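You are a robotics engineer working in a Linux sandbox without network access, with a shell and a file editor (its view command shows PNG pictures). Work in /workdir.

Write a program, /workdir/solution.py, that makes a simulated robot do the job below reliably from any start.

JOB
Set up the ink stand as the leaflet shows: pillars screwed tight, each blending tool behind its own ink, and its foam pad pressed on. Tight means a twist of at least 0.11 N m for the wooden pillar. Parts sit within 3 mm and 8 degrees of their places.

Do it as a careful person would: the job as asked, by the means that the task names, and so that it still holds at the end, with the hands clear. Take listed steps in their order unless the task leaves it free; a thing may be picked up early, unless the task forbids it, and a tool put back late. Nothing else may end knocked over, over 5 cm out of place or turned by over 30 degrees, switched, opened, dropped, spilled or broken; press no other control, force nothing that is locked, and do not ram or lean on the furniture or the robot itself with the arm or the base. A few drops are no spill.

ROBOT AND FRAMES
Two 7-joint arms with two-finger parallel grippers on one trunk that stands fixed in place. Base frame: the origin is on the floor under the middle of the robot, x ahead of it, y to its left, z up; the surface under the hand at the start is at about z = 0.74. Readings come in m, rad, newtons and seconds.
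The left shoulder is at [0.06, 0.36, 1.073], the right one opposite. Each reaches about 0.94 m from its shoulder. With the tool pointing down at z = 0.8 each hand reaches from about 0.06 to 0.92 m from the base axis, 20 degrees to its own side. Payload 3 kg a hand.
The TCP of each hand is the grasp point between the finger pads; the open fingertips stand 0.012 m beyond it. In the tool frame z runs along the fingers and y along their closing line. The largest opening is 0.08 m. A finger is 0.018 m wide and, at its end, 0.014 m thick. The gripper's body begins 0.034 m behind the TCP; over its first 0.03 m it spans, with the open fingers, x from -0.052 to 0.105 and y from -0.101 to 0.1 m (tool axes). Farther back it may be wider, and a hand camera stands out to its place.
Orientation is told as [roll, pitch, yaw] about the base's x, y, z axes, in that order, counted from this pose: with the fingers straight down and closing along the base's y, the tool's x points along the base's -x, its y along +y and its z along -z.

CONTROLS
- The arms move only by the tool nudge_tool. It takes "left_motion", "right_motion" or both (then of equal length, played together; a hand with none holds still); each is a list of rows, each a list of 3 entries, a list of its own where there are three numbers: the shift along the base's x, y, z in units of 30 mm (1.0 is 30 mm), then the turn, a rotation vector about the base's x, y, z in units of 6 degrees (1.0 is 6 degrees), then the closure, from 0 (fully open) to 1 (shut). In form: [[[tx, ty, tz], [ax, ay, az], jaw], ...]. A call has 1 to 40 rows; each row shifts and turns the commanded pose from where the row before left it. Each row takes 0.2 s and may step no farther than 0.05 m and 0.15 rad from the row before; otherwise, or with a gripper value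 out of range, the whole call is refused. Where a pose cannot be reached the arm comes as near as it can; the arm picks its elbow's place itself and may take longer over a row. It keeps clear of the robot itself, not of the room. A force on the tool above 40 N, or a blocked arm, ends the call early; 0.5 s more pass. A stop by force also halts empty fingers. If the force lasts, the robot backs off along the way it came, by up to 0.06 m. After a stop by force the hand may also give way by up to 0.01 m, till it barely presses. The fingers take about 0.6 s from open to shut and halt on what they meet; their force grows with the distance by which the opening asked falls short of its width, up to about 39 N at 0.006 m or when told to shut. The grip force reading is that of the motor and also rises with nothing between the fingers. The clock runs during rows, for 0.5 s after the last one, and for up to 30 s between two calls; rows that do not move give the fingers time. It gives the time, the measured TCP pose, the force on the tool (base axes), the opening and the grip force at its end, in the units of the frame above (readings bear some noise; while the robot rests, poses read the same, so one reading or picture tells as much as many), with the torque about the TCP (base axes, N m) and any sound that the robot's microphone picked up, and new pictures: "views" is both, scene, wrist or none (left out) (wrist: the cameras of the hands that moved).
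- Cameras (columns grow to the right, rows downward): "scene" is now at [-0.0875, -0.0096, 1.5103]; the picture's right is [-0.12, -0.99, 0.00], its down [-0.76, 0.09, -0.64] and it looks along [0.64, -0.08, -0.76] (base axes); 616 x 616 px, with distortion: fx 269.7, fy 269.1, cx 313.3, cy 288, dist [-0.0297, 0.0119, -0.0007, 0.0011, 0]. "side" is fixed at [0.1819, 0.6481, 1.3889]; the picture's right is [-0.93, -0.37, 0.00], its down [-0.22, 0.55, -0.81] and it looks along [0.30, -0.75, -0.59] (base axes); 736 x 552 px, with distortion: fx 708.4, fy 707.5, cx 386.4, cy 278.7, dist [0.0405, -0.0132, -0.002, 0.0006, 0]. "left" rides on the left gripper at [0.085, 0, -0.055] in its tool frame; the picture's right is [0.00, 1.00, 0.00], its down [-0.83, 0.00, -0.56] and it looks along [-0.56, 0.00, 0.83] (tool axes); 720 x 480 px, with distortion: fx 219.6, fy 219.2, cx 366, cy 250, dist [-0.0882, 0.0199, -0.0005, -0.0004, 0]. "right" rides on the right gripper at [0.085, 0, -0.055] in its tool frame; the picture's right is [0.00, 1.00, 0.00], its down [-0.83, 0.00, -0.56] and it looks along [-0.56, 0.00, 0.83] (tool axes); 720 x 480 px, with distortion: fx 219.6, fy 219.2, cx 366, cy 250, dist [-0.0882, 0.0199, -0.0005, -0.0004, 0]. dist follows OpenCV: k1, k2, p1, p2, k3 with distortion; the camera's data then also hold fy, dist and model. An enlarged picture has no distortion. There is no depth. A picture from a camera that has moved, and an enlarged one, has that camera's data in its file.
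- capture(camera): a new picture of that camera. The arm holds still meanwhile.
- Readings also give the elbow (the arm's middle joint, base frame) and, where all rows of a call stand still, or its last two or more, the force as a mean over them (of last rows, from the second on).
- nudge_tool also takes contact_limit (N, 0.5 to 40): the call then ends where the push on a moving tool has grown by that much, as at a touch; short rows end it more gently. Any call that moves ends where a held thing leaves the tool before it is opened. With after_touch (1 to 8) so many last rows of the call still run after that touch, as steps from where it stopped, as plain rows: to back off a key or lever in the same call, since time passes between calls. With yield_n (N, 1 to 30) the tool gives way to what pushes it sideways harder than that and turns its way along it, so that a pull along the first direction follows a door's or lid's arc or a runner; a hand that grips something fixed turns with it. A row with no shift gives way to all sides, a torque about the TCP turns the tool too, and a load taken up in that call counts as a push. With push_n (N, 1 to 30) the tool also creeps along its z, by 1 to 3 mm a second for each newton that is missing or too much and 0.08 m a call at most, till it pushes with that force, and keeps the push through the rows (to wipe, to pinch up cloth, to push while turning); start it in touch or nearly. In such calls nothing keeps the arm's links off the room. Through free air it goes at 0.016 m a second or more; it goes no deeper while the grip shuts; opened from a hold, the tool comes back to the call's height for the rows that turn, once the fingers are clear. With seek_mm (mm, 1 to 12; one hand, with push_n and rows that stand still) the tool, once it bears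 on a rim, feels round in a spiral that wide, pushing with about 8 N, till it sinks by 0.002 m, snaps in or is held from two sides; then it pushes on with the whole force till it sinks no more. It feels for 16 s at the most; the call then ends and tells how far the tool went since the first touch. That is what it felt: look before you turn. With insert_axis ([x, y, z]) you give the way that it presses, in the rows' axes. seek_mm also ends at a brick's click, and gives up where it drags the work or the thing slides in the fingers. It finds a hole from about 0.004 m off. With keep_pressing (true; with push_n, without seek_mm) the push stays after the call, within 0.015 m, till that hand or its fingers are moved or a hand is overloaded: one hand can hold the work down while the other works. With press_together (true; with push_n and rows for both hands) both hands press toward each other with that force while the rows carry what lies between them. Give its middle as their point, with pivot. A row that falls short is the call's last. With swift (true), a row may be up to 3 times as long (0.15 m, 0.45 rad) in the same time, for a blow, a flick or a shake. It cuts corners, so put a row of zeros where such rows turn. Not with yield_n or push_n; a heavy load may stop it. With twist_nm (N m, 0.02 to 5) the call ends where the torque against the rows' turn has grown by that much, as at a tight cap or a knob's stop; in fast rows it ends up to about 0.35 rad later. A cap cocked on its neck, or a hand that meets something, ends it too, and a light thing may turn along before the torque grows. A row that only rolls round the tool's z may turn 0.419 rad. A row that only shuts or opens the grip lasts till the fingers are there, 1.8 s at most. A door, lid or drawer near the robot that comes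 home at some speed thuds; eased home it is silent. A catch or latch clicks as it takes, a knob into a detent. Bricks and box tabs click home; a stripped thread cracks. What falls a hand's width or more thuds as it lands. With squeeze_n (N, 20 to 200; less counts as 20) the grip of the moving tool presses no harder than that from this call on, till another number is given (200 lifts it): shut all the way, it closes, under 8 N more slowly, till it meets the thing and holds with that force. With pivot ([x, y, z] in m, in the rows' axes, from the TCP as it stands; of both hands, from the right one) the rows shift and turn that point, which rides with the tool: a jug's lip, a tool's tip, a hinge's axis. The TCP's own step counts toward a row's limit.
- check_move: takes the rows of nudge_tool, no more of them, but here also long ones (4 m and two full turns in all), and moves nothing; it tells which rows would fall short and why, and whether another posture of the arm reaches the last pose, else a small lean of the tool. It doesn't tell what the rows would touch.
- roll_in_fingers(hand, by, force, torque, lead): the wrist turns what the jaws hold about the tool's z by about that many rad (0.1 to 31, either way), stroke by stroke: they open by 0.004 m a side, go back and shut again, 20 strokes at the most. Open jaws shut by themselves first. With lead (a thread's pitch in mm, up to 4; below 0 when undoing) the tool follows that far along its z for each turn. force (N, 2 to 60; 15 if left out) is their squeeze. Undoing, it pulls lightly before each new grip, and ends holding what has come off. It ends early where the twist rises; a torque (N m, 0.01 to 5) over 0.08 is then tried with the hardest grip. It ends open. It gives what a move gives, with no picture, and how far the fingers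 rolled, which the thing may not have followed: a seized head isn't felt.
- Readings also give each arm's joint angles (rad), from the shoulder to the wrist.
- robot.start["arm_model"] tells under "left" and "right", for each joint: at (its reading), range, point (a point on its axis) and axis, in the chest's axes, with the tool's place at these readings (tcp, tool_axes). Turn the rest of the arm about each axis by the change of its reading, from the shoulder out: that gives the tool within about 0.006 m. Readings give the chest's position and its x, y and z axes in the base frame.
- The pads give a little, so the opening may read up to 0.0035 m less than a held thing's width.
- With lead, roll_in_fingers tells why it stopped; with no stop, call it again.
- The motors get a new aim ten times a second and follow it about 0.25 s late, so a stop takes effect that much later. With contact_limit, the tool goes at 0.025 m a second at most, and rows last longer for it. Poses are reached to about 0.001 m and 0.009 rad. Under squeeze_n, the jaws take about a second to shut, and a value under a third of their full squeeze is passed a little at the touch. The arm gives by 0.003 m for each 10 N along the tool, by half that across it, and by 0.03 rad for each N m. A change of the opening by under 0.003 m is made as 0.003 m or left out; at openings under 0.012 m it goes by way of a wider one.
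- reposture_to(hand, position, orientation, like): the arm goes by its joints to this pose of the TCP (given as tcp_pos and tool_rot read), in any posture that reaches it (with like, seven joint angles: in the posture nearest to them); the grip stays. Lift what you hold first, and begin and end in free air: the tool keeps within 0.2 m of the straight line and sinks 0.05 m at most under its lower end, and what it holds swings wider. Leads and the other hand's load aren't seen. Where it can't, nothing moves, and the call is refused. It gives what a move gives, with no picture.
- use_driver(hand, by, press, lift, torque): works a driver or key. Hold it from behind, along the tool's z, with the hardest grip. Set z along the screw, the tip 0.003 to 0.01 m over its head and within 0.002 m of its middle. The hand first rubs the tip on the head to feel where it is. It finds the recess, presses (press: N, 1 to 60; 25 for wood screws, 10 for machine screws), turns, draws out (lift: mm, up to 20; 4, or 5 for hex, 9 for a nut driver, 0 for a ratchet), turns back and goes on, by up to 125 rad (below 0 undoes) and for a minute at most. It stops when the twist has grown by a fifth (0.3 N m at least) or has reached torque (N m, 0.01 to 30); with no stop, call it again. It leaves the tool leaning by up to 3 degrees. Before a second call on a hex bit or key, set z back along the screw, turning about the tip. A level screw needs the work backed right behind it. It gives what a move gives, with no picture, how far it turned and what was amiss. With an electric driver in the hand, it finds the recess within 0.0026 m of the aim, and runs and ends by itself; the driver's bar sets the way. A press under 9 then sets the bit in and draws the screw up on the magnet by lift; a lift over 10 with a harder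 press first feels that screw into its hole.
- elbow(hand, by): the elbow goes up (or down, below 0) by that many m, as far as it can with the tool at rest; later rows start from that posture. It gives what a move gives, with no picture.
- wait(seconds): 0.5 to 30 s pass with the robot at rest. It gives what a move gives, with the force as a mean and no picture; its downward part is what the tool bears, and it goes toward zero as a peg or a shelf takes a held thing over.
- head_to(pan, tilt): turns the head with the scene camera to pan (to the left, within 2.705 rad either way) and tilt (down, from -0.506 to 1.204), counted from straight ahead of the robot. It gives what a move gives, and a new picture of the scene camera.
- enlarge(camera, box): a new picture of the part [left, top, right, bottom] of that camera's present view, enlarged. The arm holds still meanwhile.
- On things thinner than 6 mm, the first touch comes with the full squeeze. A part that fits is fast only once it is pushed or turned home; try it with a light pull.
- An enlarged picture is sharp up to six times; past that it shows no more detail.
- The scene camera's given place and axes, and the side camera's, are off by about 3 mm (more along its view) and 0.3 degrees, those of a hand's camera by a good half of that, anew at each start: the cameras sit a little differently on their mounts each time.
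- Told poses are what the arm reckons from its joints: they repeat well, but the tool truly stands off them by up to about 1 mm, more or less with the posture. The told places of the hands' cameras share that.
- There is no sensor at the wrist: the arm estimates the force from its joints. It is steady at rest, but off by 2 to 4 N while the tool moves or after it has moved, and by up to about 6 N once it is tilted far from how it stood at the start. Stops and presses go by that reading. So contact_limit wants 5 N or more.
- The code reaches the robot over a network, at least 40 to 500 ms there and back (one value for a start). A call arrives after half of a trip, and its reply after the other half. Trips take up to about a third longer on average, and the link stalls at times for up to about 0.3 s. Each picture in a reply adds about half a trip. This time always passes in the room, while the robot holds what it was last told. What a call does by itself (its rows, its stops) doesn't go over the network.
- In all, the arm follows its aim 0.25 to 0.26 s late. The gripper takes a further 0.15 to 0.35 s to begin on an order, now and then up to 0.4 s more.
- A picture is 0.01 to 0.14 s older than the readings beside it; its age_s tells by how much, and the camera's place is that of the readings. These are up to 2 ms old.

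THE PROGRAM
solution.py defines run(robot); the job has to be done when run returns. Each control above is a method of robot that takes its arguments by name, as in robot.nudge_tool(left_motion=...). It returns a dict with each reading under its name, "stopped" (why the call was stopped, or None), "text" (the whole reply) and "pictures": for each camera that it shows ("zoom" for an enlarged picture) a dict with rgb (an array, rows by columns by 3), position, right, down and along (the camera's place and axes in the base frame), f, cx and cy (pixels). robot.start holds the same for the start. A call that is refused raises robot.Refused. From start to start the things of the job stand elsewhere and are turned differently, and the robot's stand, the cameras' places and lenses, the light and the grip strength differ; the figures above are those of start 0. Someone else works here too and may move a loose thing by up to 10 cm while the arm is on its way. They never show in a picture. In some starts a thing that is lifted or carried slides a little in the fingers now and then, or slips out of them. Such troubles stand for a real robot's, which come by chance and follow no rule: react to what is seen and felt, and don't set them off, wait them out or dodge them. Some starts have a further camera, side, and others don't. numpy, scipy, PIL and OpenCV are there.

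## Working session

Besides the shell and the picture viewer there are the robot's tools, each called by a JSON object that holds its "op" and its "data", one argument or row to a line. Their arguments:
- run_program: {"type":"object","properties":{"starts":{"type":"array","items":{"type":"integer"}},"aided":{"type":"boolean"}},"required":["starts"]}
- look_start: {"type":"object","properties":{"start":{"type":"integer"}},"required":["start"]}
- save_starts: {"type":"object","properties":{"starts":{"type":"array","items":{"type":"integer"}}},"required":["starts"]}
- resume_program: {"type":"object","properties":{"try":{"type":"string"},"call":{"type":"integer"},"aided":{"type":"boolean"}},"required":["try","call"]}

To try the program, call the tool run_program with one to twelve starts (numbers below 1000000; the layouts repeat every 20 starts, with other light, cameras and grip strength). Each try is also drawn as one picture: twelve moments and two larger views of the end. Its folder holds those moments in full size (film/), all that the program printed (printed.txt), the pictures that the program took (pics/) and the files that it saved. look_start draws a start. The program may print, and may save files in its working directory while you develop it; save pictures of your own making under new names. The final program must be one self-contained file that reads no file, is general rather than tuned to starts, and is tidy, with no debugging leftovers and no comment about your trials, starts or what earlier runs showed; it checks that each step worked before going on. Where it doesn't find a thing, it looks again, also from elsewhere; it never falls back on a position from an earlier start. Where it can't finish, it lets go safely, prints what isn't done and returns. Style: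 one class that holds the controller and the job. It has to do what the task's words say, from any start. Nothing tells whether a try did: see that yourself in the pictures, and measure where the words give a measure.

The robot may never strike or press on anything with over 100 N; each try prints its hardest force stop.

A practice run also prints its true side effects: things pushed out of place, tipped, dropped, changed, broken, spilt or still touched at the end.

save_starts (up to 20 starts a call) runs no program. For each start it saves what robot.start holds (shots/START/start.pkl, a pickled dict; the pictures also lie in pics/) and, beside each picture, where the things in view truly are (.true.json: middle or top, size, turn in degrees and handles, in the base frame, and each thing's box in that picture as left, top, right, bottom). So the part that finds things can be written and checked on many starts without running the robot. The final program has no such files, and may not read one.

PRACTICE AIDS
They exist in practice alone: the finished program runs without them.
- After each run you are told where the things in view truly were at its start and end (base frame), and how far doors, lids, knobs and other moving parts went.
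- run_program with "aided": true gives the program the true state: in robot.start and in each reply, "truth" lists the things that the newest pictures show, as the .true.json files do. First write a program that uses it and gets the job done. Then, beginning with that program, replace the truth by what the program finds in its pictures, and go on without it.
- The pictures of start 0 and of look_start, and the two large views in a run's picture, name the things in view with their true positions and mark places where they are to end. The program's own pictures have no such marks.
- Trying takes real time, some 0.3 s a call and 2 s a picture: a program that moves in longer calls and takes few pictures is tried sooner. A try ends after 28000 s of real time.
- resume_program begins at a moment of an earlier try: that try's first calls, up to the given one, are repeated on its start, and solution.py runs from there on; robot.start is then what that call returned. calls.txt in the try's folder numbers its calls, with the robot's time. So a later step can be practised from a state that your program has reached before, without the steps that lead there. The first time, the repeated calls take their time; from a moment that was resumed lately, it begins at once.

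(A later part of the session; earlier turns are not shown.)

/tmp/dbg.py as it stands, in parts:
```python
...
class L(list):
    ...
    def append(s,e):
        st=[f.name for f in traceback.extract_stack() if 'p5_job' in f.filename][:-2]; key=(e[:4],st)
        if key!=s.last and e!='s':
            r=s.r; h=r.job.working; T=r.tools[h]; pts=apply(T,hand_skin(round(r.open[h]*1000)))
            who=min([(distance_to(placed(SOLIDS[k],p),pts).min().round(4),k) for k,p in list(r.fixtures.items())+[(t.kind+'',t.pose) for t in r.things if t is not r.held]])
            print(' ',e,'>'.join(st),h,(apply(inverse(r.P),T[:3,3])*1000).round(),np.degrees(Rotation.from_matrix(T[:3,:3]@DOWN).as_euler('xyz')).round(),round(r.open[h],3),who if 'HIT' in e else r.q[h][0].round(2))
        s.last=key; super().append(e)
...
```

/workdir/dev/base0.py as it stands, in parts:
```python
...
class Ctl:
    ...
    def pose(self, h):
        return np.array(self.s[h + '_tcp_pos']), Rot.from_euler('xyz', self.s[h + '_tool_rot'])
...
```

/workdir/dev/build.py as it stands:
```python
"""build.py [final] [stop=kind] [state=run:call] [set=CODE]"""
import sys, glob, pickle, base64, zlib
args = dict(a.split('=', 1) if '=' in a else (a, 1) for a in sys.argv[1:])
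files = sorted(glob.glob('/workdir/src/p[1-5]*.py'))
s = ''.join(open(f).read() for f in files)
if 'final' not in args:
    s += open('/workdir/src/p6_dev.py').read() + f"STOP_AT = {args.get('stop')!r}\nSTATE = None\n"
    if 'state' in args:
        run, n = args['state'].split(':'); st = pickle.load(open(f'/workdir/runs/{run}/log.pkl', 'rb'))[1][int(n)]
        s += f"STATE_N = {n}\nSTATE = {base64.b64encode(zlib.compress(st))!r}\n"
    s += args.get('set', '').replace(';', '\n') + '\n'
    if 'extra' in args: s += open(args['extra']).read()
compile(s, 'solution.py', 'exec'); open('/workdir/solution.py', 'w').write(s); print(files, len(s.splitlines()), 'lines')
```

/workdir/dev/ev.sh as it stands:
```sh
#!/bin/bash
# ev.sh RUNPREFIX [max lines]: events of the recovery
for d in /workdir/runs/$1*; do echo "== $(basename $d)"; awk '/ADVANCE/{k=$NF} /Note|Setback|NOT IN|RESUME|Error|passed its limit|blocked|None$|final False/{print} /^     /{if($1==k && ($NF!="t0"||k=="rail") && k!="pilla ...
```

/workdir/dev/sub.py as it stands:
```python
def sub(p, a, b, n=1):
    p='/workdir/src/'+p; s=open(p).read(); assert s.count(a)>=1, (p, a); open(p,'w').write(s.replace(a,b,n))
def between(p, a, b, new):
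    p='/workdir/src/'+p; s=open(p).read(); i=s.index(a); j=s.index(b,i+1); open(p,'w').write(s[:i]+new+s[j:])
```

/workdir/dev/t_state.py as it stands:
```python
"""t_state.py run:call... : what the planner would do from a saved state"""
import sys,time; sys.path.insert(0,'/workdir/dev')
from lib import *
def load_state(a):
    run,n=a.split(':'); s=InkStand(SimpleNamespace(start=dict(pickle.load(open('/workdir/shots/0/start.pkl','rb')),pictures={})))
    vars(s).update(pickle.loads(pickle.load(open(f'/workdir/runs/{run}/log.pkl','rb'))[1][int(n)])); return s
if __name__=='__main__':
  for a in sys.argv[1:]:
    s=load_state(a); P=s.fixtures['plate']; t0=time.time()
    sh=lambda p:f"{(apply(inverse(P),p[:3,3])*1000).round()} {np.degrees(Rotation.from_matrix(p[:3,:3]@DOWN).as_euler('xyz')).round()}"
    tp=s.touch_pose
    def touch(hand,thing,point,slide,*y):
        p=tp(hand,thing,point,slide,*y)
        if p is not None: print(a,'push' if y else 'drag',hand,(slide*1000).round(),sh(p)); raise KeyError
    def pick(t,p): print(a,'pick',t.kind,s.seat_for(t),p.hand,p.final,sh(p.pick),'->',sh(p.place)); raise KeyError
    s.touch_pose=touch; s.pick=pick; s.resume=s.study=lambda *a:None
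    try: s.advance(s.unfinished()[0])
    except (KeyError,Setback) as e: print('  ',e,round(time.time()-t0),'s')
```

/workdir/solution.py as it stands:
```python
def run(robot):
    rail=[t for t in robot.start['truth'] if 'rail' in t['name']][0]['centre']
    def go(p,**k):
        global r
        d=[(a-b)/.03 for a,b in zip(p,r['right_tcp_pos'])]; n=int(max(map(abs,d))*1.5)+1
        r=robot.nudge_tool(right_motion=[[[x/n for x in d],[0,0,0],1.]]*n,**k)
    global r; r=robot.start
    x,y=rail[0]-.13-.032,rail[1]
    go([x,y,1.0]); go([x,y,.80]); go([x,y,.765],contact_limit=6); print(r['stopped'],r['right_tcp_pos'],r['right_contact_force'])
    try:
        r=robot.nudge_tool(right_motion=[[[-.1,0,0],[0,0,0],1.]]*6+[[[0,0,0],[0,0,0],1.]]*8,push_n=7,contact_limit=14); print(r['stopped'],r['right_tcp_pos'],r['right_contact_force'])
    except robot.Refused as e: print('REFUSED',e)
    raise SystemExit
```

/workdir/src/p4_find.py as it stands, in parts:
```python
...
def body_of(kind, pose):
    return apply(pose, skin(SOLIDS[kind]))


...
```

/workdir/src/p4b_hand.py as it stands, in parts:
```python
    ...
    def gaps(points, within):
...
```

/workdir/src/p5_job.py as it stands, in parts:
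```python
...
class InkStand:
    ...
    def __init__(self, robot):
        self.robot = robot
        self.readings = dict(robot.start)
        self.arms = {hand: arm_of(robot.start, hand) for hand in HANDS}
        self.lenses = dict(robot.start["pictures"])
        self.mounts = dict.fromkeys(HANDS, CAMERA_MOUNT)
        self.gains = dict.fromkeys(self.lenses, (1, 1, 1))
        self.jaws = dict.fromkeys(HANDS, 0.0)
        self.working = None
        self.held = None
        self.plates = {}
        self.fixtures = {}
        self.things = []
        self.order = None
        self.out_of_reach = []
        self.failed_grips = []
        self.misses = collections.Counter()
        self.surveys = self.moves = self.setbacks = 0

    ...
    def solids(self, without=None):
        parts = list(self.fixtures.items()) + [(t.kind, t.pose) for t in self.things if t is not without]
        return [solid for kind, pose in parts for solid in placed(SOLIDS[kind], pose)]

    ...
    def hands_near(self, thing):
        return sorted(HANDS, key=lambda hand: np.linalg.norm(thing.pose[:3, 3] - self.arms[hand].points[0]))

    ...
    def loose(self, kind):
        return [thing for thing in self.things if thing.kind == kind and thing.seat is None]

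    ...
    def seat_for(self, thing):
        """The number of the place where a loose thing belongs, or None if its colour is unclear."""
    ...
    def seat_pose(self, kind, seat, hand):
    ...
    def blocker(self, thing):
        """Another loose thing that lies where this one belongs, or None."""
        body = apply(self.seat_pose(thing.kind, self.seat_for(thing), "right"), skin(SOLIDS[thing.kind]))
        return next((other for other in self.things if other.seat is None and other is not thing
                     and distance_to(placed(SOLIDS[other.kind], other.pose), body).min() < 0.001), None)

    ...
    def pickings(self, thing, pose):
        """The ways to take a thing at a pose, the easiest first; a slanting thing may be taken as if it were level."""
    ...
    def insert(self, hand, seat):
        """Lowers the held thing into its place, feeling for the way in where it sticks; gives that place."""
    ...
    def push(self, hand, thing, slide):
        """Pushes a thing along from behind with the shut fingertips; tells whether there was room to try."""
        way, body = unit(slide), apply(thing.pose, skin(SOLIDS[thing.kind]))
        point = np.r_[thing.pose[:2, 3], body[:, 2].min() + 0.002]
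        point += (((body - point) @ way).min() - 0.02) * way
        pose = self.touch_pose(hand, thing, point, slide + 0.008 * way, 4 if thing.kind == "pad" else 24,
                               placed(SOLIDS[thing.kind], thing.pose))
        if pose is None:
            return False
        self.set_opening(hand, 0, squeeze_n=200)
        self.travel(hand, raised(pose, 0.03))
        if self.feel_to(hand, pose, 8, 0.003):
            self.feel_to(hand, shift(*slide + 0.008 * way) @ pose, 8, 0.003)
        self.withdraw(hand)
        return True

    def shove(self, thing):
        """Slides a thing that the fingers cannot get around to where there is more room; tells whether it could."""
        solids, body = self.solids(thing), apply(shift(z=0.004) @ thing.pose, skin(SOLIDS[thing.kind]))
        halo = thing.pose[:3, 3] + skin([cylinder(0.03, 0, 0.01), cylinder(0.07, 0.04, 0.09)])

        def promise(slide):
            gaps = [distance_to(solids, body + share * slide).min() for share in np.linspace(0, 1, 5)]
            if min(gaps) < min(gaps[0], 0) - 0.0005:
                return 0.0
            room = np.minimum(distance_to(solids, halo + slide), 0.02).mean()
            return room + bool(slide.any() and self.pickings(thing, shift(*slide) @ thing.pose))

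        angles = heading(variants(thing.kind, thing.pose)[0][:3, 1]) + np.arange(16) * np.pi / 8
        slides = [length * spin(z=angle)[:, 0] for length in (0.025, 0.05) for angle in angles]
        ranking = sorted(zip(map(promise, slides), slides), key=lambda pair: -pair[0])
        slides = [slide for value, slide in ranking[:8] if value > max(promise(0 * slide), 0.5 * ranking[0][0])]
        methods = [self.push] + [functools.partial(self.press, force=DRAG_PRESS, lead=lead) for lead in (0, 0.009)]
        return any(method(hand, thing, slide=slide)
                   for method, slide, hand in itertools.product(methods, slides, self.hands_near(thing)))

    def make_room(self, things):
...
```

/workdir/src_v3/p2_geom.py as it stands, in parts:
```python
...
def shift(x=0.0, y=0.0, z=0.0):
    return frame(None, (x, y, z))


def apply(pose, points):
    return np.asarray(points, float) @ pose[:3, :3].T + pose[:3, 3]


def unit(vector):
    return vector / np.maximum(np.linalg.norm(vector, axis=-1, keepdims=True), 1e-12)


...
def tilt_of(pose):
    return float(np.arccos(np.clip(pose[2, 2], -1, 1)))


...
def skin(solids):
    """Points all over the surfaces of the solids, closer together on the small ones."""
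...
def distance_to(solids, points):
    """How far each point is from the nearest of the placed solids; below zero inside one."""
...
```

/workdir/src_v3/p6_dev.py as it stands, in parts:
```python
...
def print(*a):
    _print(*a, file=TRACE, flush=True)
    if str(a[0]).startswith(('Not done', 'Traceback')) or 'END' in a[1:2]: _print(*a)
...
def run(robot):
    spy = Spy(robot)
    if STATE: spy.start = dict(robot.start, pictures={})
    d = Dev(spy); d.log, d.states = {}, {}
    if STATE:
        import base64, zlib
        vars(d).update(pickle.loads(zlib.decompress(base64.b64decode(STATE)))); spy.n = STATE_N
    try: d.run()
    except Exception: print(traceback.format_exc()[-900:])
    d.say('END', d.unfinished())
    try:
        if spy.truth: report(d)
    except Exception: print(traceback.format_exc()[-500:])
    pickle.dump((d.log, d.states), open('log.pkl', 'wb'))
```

```bash
cd /workdir && cat > /tmp/e8.py <<'EOF'
from sub import *
sub('p5_job.py', "way, body = unit(slide), apply(thing.pose, skin(SOLIDS[thing.kind]))", "way, body = unit(slide), body_of(thing.kind, thing.pose)")
sub('p5_job.py', "self.solids(thing), apply(shift(z=0.004) @ thing.pose, skin(SOLIDS[thing.kind]))", "self.solids(thing), body_of(thing.kind, shift(z=0.004) @ thing.pose)")
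sub('p5_job.py', """body = apply(self.seat_pose(thing.kind, self.seat_for(thing), "right"), skin(SOLIDS[thing.kind]))""", """body = body_of(thing.kind, self.seat_pose(thing.kind, self.seat_for(thing), "right"))""")
sub('p5_job.py', """        self.failed_grips = []
""", """        self.failed_grips = []
        self.shoves = []
""")
sub('p5_job.py', """            if min(gaps) < min(gaps[0], 0) - 0.0005:
                return 0.0
""", """            tried = any(np.linalg.norm(thing.pose[:3, 3] - start) < 0.006 and unit(slide) @ way > 0.9
                        for start, way in self.shoves)
            if tried or min(gaps) < min(gaps[0], 0) - 0.0005:
                return 0.0
""")
sub('p5_job.py', """        return any(method(hand, thing, slide=slide)
                   for method, slide, hand in itertools.product(methods, slides, self.hands_near(thing)))
""", """        for method, slide, hand in itertools.product(methods, slides, self.hands_near(thing)):
            self.shoves.append((thing.pose[:3, 3], unit(slide)))
            if method(hand, thing, slide=slide):
                return True
            self.shoves.pop()
        return False
""")
EOF
PYTHONPATH=dev python /tmp/e8.py; python dev/build.py >/dev/null; export OMP_NUM_THREADS=1; (python dev/t_state.py 031_start64:274 031_start64:316 031_start64:482 031_start65:230 031_start65:277 031_start65:315 031_start65:395 > /tmp/a.txt &  python dev/t_state.py 031_start69:171 031_start69:259 031_start69:295 023_start21:327 023_start23:280 023_start26:352 023_start29:280 > /tmp/b.txt; wait); cat /tmp/a.txt /tmp/b.txt | paste - -
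```

```text
031_start64:274 drag left [25. -0.  0.] [85.  3. 15.] [ 0.  0. -0.]	    24 s
031_start64:316 drag left [  0. -50.   0.] [84.  2. 11.] [0. 0. 0.]	    13 s
031_start64:482 drag left [ -1. -50.   0.] [84. 49. 12.] [ 0.  0. -1.]	    14 s
031_start65:230 drag right [ 10. -23.   0.] [91.  3. 15.] [ 0.  0. -7.]	    13 s
031_start65:277 pick rail 0 left False [ 99. -18.  -5.] [ -0.  -0. -90.] -> [-15.  -0.  14.] [  0.  -0. -90.]	    1 s
031_start65:315 push right [ -0. -33.   0.] [ 89. 144.   2.] [  0.  35. -60.]	    7 s
031_start65:395 drag right [47. 18.  0.] [ 78. -18.  13.] [0. 0. 6.]	    29 s
031_start69:171 drag left [ 10. -23.   0.] [90.  8. 14.] [ 0.  0. -7.]	    13 s
031_start69:259 drag left [  0. -50.   0.] [89. 46. 15.] [0. 0. 0.]	    11 s
031_start69:295 drag left [ 10. -23.   0.] [88. 46. 13.] [ 0.  0. -8.]	    14 s
023_start21:327 drag right [23. -9.  0.] [92.  7. 13.] [ 0.  0. -6.]	    28 s
023_start23:280 drag left [  0. -25.   0.] [84.  2.  8.] [0. 0. 0.]	    7 s
023_start26:352 drag right [ -0. -25.   0.] [83.  1.  8.] [ 0.  0. -0.]	    7 s
023_start29:280 drag left [ -0. -25.   0.] [82.  4.  9.] [ 0.  0. -0.]	    14 s
```

```bash
cd /workdir && cat > /tmp/t2.py <<'EOF'
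import sys; sys.path.insert(0,'/workdir/dev')
from t_state import *
for a in sys.argv[1:]:
    s=load_state(a); t=s.loose('rail')[0]; P=s.fixtures['plate']; print(a,(apply(inverse(P),t.pose[:3,3])*1000).round(),round(np.degrees(tilt_of(t.pose))),'low',round(body_of('rail',t.pose)[:,2].min(),4),end=': ')
    def stop(*a,**k): raise KeyError
    s.set_opening=stop
    for d in (-.075,-.05,.05):
        sl=d*t.pose[:3,1]*np.sign(t.pose[1,1]); sl[2]=0; ok=[]
        for h in HANDS:
            try: s.push(h,t,sl)
            except KeyError: ok.append(h[0])
        g=[distance_to(s.solids(t),body_of('rail',shift(z=.004)@t.pose)+k*sl).min() for k in (0,.5,1)]
        print(d,'ways',len(s.pickings(t,shift(*sl)@t.pose)),'push',ok,np.round(g,4),end=' | ')
    print()
EOF
OMP_NUM_THREADS=1 python /tmp/t2.py 031_start64:274 031_start64:316 031_start65:230 031_start65:315 031_start69:171 031_start69:213 023_start21:327 023_start23:280 023_start26:352
```

```text
031_start64:274 [85.  3. -5.] 7 low 0.7567: -0.075 ways 10 push [] [0.     0.0002 0.0002] | -0.05 ways 10 push [] [0.     0.0003 0.0002] | 0.05 ways 0 push ['l', 'r'] [0.     0.     0.0001] | 
031_start64:316 [ 84.   2. -10.] 11 low 0.7502: -0.075 ways 5 push [] [-0.0003 -0.0003 -0.0003] | -0.05 ways 5 push [] [-0.0003 -0.0003 -0.0003] | 0.05 ways 0 push ['l', 'r'] [-0.0003 -0.0003 -0.0003] | 
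031_start65:230 [91.  3. -8.] 19 low 0.7501: -0.075 ways 2 push [] [0.0018 0.0032 0.0032] | -0.05 ways 2 push [] [0.0018 0.0032 0.0032] | 0.05 ways 0 push ['r'] [0.0018 0.0017 0.0017] | 
031_start65:315 [ 88. -19.  -9.] 15 low 0.7504: -0.075 ways 2 push [] [0.0007 0.0008 0.0008] | -0.05 ways 2 push ['l', 'r'] [0.0007 0.0007 0.0008] | 0.05 ways 0 push ['r'] [0.0007 0.0007 0.001 ] | 
031_start69:171 [90.  8. -8.] 13 low 0.7515: -0.075 ways 7 push [] [0.0014 0.0015 0.0016] | -0.05 ways 4 push [] [0.0014 0.0015 0.0015] | 0.05 ways 0 push ['l', 'r'] [0.0014 0.0013 0.0012] | 
031_start69:213 [93. -5. -8.] 16 low 0.7511: -0.075 ways 4 push [] [0.0029 0.0029 0.003 ] | -0.05 ways 4 push [] [0.0029 0.0029 0.003 ] | 0.05 ways 0 push ['l', 'r'] [0.0029 0.0028 0.0027] | 
023_start21:327 [92.  7. -6.] 4 low 0.7558: -0.075 ways 8 push [] [0.0004 0.0015 0.0013] | -0.05 ways 10 push [] [0.0004 0.0011 0.0014] | 0.05 ways 0 push ['l', 'r'] [0.0004 0.0004 0.0003] | 
023_start23:280 [ 84.   2. -11.] 4 low 0.7516: -0.075 ways 5 push [] [-0.0028 -0.0027 -0.0026] | -0.05 ways 4 push [] [-0.0028 -0.0027 -0.0027] | 0.05 ways 0 push ['l', 'r'] [-0.0028 -0.0024 -0.0025] | 
023_start26:352 [ 83.   1. -10.] 3 low 0.7526: -0.075 ways 4 push [] [-0.0024 -0.0021 -0.0022] | -0.05 ways 5 push [] [-0.0024 -0.0021 -0.0022] | 0.05 ways 0 push ['l', 'r'] [-0.0024 -0.0024 -0.0024] | 
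```

```bash
cd /workdir; python dev/build.py state=031_start69:171 stop=cube
```

```text
['/workdir/src/p1_head.py', '/workdir/src/p2_geom.py', '/workdir/src/p3_vision.py', '/workdir/src/p4_find.py', '/workdir/src/p4b_hand.py', '/workdir/src/p5_job.py'] 1831 lines
```

{"op": "resume_program", "data": {
  "try": "031_start69",
  "call": 171,
  "aided": true
}}

```text
start 69: the program ran to its end; ended at 867 s after 158 calls; force stops 0; side effects: none; picture: runs/033_start69/film.png
truly, at the start (base frame, m): five hole rail middle [0.655, 0.02, 0.764], turned -90.0 degrees; brown ink cube middle [0.382, -0.106, 0.755], turned 176.0 degrees; brown blending tool middle [0.59, 0.275, 0.793], turned -90.0 degrees; brown foam pad middle [0.488, 0.292, 0.755], turned -171.0 degrees; blue ink cube middle [0.43, 0.073, 0.76], turned -84.0 degrees; blue blending tool middle [0.65, 0.25, 0.793], turned -90.0 degrees; blue foam pad middle [0.435, 0.32, 0.755], turned -90.0 degrees; green ink cube middle [0.639, -0.336, 0.76], turned 19.0 degrees; green blending tool middle [0.65, 0.3, 0.793], turned -90.0 degrees; green foam pad middle [0.505, 0.35, 0.755], turned -90.0 degrees; red ink cube middle [0.536, -0.242, 0.76], turned -134.0 degrees; red blending tool middle [0.59, 0.325, 0.793], turned -90.0 degrees; red foam pad middle [0.435, 0.26, 0.755], turned -90.0 degrees; yellow ink cube middle [0.439, -0.309, 0.76], turned -10.0 degrees; yellow blending tool middle [0.65, 0.35, 0.793], turned -90.0 degrees; yellow foam pad middle [0.487, 0.242, 0.755], turned 102.0 degrees
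truly, at the end (base frame, m): five hole rail middle [0.556, 0.02, 0.838], turned -90.0 degrees; brown ink cube middle [0.381, -0.106, 0.755], turned 177.0 degrees; brown blending tool middle [0.59, 0.275, 0.793], turned -90.0 degrees; brown foam pad middle [0.488, 0.292, 0.755], turned -171.0 degrees; blue ink cube middle [0.43, 0.073, 0.76], turned -84.0 degrees; blue blending tool middle [0.65, 0.25, 0.793], turned -90.0 degrees; blue foam pad middle [0.435, 0.32, 0.755], turned -90.0 degrees; green ink cube middle [0.639, -0.336, 0.76], turned 19.0 degrees; green blending tool middle [0.65, 0.3, 0.793], turned -90.0 degrees; green foam pad middle [0.505, 0.35, 0.755], turned -90.0 degrees; red ink cube middle [0.536, -0.242, 0.76], turned -134.0 degrees; red blending tool middle [0.59, 0.325, 0.793], turned -90.0 degrees; red foam pad middle [0.435, 0.26, 0.755], turned -90.0 degrees; yellow ink cube middle [0.439, -0.309, 0.76], turned -10.0 degrees; yellow blending tool middle [0.65, 0.35, 0.793], turned -90.0 degrees; yellow foam pad middle [0.487, 0.242, 0.755], turned 102.0 degrees
Traceback (most recent call last):
  File "solution.py", line 1820, in run
    try: d.run()
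         ~~~~~^^
  File "solution.py", line 1693, in run
    self.work()
    ~~~~~~~~~^^
  File "solution.py", line 1685, in work
    self.advance(self.unfinished()[0])
    ~~~~~~~~~~~~^^^^^^^^^^^^^^^^^^^^^^
  File "solution.py", line 1781, in advance
    if kind == STOP_AT: raise KeyError('stop')
                        ^^^^^^^^^^^^^^^^^^^^^^
KeyError: 'stop'

[328 866s cpu234] END ['cube', 'tool', 'pad']
[329 866s cpu234] END true errors {'rail': [1.5], 'cube': [341.9, 64.1, 385.2, 222.6, 247.2], 'tool': [173.4, 211.2, 297.3, 352.1, 429.8], 'pad': [223.1, 302.2, 350.5, 326.3, 334.9]}
```

```bash
cd /workdir && dev/ev.sh 033 40; grep "PLACE" runs/033*/trace.txt
```

```text
== 033_start69
[200] plan rail 0 None
[209] DRAG left rail [90 8 -7] 20 by [9 -22 0]
     rail 0.81 None [619 16 760] tilt 21 yaw 0 | five err [-0 0 -0] t20
[247] plan rail 0 None
[256] DRAG left rail [94 -3 -7] 22 by [9 23 0]
     rail 0.84 None [624 38 762] tilt 17 yaw 0 | five err [0 0 0] t24
[294] plan rail 0 right  pick [624 38 765] [-0 -0 90] place [509 20 782] [-0 -0 90]
    if kind == STOP_AT: raise KeyError('stop')
KeyError: 'stop'
[328 866s cpu234] IN PLACE rail [0.3, -0.2, 0.5] 0.3
```

```bash
cd /workdir && sed -i 's/^    except Exception: print(traceback.format_exc()\[-900:\])/    except Exception as e: print(str(e) if str(e) == "'"'"'stop'"'"'" else traceback.format_exc()[-900:])/' src/p6_dev.py && python dev/build.py state=031_start64:274 stop=cube
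```

```text
['/workdir/src/p1_head.py', '/workdir/src/p2_geom.py', '/workdir/src/p3_vision.py', '/workdir/src/p4_find.py', '/workdir/src/p4b_hand.py', '/workdir/src/p5_job.py'] 1831 lines
```

{"op": "resume_program", "data": {
  "try": "031_start64",
  "call": 274,
  "aided": true
}}

```text
start 64: the program ran to its end; ended at 941 s after 96 calls; force stops 0; side effects: none; picture: runs/034_start64/film.png
truly, at the start (base frame, m): five hole rail middle [0.555, 0.02, 0.764], turned -90.0 degrees; brown ink cube middle [0.283, 0.023, 0.755], turned 93.0 degrees; brown blending tool middle [0.49, 0.275, 0.793], turned -90.0 degrees; brown foam pad middle [0.389, 0.28, 0.755], turned 163.0 degrees; blue ink cube middle [0.361, -0.223, 0.76], turned -88.0 degrees; blue blending tool middle [0.55, 0.25, 0.793], turned -90.0 degrees; blue foam pad middle [0.335, 0.32, 0.755], turned -90.0 degrees; green ink cube middle [0.486, -0.343, 0.76], turned 112.0 degrees; green blending tool middle [0.55, 0.3, 0.793], turned -90.0 degrees; green foam pad middle [0.405, 0.35, 0.755], turned -90.0 degrees; red ink cube middle [0.579, -0.265, 0.76], turned 79.0 degrees; red blending tool middle [0.49, 0.325, 0.793], turned -90.0 degrees; red foam pad middle [0.335, 0.26, 0.755], turned -90.0 degrees; yellow ink cube middle [0.496, -0.241, 0.76], turned 177.0 degrees; yellow blending tool middle [0.55, 0.35, 0.793], turned -90.0 degrees; yellow foam pad middle [0.405, 0.23, 0.755], turned -90.0 degrees
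truly, at the end (base frame, m): five hole rail middle [0.454, 0.019, 0.838], turned -90.0 degrees; brown ink cube middle [0.282, 0.023, 0.755], turned 91.0 degrees; brown blending tool middle [0.49, 0.275, 0.793], turned -90.0 degrees; brown foam pad middle [0.389, 0.28, 0.755], turned 163.0 degrees; blue ink cube middle [0.361, -0.223, 0.76], turned -88.0 degrees; blue blending tool middle [0.55, 0.25, 0.793], turned -90.0 degrees; blue foam pad middle [0.335, 0.32, 0.755], turned -90.0 degrees; green ink cube middle [0.485, -0.344, 0.76], turned 110.0 degrees; green blending tool middle [0.55, 0.3, 0.793], turned -90.0 degrees; green foam pad middle [0.405, 0.35, 0.755], turned -90.0 degrees; red ink cube middle [0.579, -0.265, 0.76], turned 79.0 degrees; red blending tool middle [0.49, 0.325, 0.793], turned -90.0 degrees; red foam pad middle [0.335, 0.26, 0.755], turned -90.0 degrees; yellow ink cube middle [0.496, -0.241, 0.76], turned 177.0 degrees; yellow blending tool middle [0.55, 0.35, 0.793], turned -90.0 degrees; yellow foam pad middle [0.405, 0.23, 0.755], turned -90.0 degrees
[369 939s cpu76] END ['cube', 'tool', 'pad']
[370 939s cpu76] END true errors {'rail': [2.0], 'cube': [241.2, 289.6, 376.2, 305.0, 202.1], 'tool': [172.7, 210.5, 296.6, 351.5, 429.1], 'pad': [213.0, 302.1, 350.2, 326.1, 320.2]}
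```

```bash
cd /workdir && dev/ev.sh 034 40; grep "PLACE" runs/034*/trace.txt; python dev/build.py state=031_start65:230 stop=cube
```

```text
== 034_start64
[303] plan rail 0 None
[312] DRAG left rail [84 2 -4] 3 by [25 0 0]
     rail 0.94 None [531 22 764] tilt 2 yaw 1 | five err [0 0 0] t0
[369 939s cpu76] IN PLACE rail [-0.3, -0.7, 0.4] 0.3
['/workdir/src/p1_head.py', '/workdir/src/p2_geom.py', '/workdir/src/p3_vision.py', '/workdir/src/p4_find.py', '/workdir/src/p4b_hand.py', '/workdir/src/p5_job.py'] 1831 lines
```

{"op": "resume_program", "data": {
  "try": "031_start65",
  "call": 230,
  "aided": true
}}

```text
start 65: the program ran to its end; ended at 1415 s after 410 calls; force stops 0; side effects: none; picture: runs/035_start65/film.png
truly, at the start (base frame, m): five hole rail middle [0.705, -0.08, 0.764], turned -90.0 degrees; brown ink cube middle [0.56, -0.423, 0.76], turned -173.0 degrees; brown blending tool middle [0.64, 0.175, 0.793], turned -90.0 degrees; brown foam pad middle [0.555, 0.19, 0.755], turned -90.0 degrees; blue ink cube middle [0.638, -0.459, 0.757], turned 52.0 degrees; blue blending tool middle [0.7, 0.15, 0.793], turned -90.0 degrees; blue foam pad middle [0.485, 0.22, 0.755], turned -90.0 degrees; green ink cube middle [0.477, -0.189, 0.76], turned -15.0 degrees; green blending tool middle [0.7, 0.2, 0.793], turned -90.0 degrees; green foam pad middle [0.539, 0.247, 0.755], turned -76.0 degrees; red ink cube middle [0.66, -0.356, 0.76], turned 117.0 degrees; red blending tool middle [0.64, 0.225, 0.793], turned -90.0 degrees; red foam pad middle [0.485, 0.16, 0.755], turned -90.0 degrees; yellow ink cube middle [0.491, -0.441, 0.76], turned -71.0 degrees; yellow blending tool middle [0.7, 0.25, 0.793], turned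 -90.0 degrees; yellow foam pad middle [0.555, 0.13, 0.755], turned -90.0 degrees
truly, at the end (base frame, m): five hole rail middle [0.606, -0.081, 0.838], turned -90.0 degrees; brown ink cube middle [0.56, -0.423, 0.76], turned -173.0 degrees; brown blending tool middle [0.64, 0.175, 0.793], turned -90.0 degrees; brown foam pad middle [0.555, 0.19, 0.755], turned -90.0 degrees; blue ink cube middle [0.638, -0.46, 0.757], turned 53.0 degrees; blue blending tool middle [0.7, 0.15, 0.793], turned -90.0 degrees; blue foam pad middle [0.485, 0.22, 0.755], turned -90.0 degrees; green ink cube middle [0.477, -0.189, 0.76], turned -15.0 degrees; green blending tool middle [0.7, 0.2, 0.793], turned -90.0 degrees; green foam pad middle [0.539, 0.247, 0.755], turned -76.0 degrees; red ink cube middle [0.66, -0.356, 0.76], turned 117.0 degrees; red blending tool middle [0.64, 0.225, 0.793], turned -90.0 degrees; red foam pad middle [0.485, 0.16, 0.755], turned -90.0 degrees; yellow ink cube middle [0.491, -0.441, 0.76], turned -71.0 degrees; yellow blending tool middle [0.7, 0.25, 0.793], turned -90.0 degrees; yellow foam pad middle [0.555, 0.13, 0.755], turned -90.0 degrees
[639 1414s cpu285] END ['cube', 'tool', 'pad']
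[640 1414s cpu285] END true errors {'rail': [1.5], 'cube': [431.8, 535.0, 128.3, 260.2, 278.5], 'tool': [173.0, 210.7, 296.9, 351.7, 429.4], 'pad': [217.0, 302.3, 350.3, 326.3, 320.5]}
```

```bash
cd /workdir && dev/ev.sh 035 40; grep "PLACE" runs/035*/trace.txt
```

```text
== 035_start65
[257] plan rail 0 None
[261] DRAG right rail [90 3 -7] 18 by [9 -23 0]
  [267] pushed [0.674 -0.0903 0.7802] [-3 -0 2] None
     rail 0.93 None [671 -85 760] tilt 19 yaw 0 | five err [1 -0 -0] t21
[299] plan rail 0 None
[308] DRAG right rail [95 -5 -7] 22 by [9 23 0]
  [314] pushed [0.6764 -0.0717 0.7797] [-2 -0 0] None
Setback: the rail did not take the press
     rail 0.93 None [671 -73 761] tilt 21 yaw -0 | five err [0 0 0] t22
[346] plan rail 0 None
Setback: no rail can be found and gripped
     rail 0 None [671 -73 761] tilt 22 yaw -0 | five err [0 0 0] t22
[385] plan rail 0 None
Setback: no rail can be found and gripped
     rail 0.94 None [671 -73 761] tilt 20 yaw -0 | five err [0 0 0] t22
[424] plan rail 0 None
Setback: no rail can be found and gripped
     rail 0.95 None [671 -73 761] tilt 22 yaw -0 | five err [0 0 0] t22
[463] plan rail 0 None
Setback: no rail can be found and gripped
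     rail 0.91 None [671 -73 761] tilt 22 yaw -0 | five err [0 0 0] t22
[502] plan rail 0 None
[511] DRAG right rail [96 5 -6] 23 by [-0 -50 0]
     rail 0.93 None [668 -116 760] tilt 16 yaw -0 | five err [0 0 0] t18
[549] plan rail 0 right  pick [667 -259 766] [0 25 -90] place [560 -283 782] [0 25 -89]
[562] PUSH right rail [93 -36 -7] 19 by [-0 -33 0]
     rail 0.94 None [666 -136 760] tilt 19 yaw 0 | five err [-0 0 0] t18
[599] plan rail 0 right  pick [667 -266 763] [0 0 90] place [559 -149 782] [-0 0 90]
[639 1414s cpu285] IN PLACE rail [0.4, -1.0, 0.5] 0.3
```

```bash
cd /workdir && ls && wc -l src/*.py && cat dev/build.py
```

```text
data
dev
pics
runs
shots
solution.py
src
src_v1
src_v2
src_v3
start0
  122 src/p1_head.py
  120 src/p2_geom.py
  198 src/p3_vision.py
  287 src/p4_find.py
  196 src/p4b_hand.py
  783 src/p5_job.py
  120 src/p6_dev.py
 1826 total
"""build.py [final] [stop=kind] [state=run:call] [set=CODE]"""
import sys, glob, pickle, base64, zlib
args = dict(a.split('=', 1) if '=' in a else (a, 1) for a in sys.argv[1:])
files = sorted(glob.glob('/workdir/src/p[1-5]*.py'))
s = ''.join(open(f).read() for f in files)
if 'final' not in args:
    s += open('/workdir/src/p6_dev.py').read() + f"STOP_AT = {args.get('stop')!r}\nSTATE = None\n"
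    if 'state' in args:
        run, n = args['state'].split(':'); st = pickle.load(open(f'/workdir/runs/{run}/log.pkl', 'rb'))[1][int(n)]
        s += f"STATE_N = {n}\nSTATE = {base64.b64encode(zlib.compress(st))!r}\n"
    s += args.get('set', '').replace(';', '\n') + '\n'
    if 'extra' in args: s += open(args['extra']).read()
compile(s, 'solution.py', 'exec'); open('/workdir/solution.py', 'w').write(s); print(files, len(s.splitlines()), 'lines')
```

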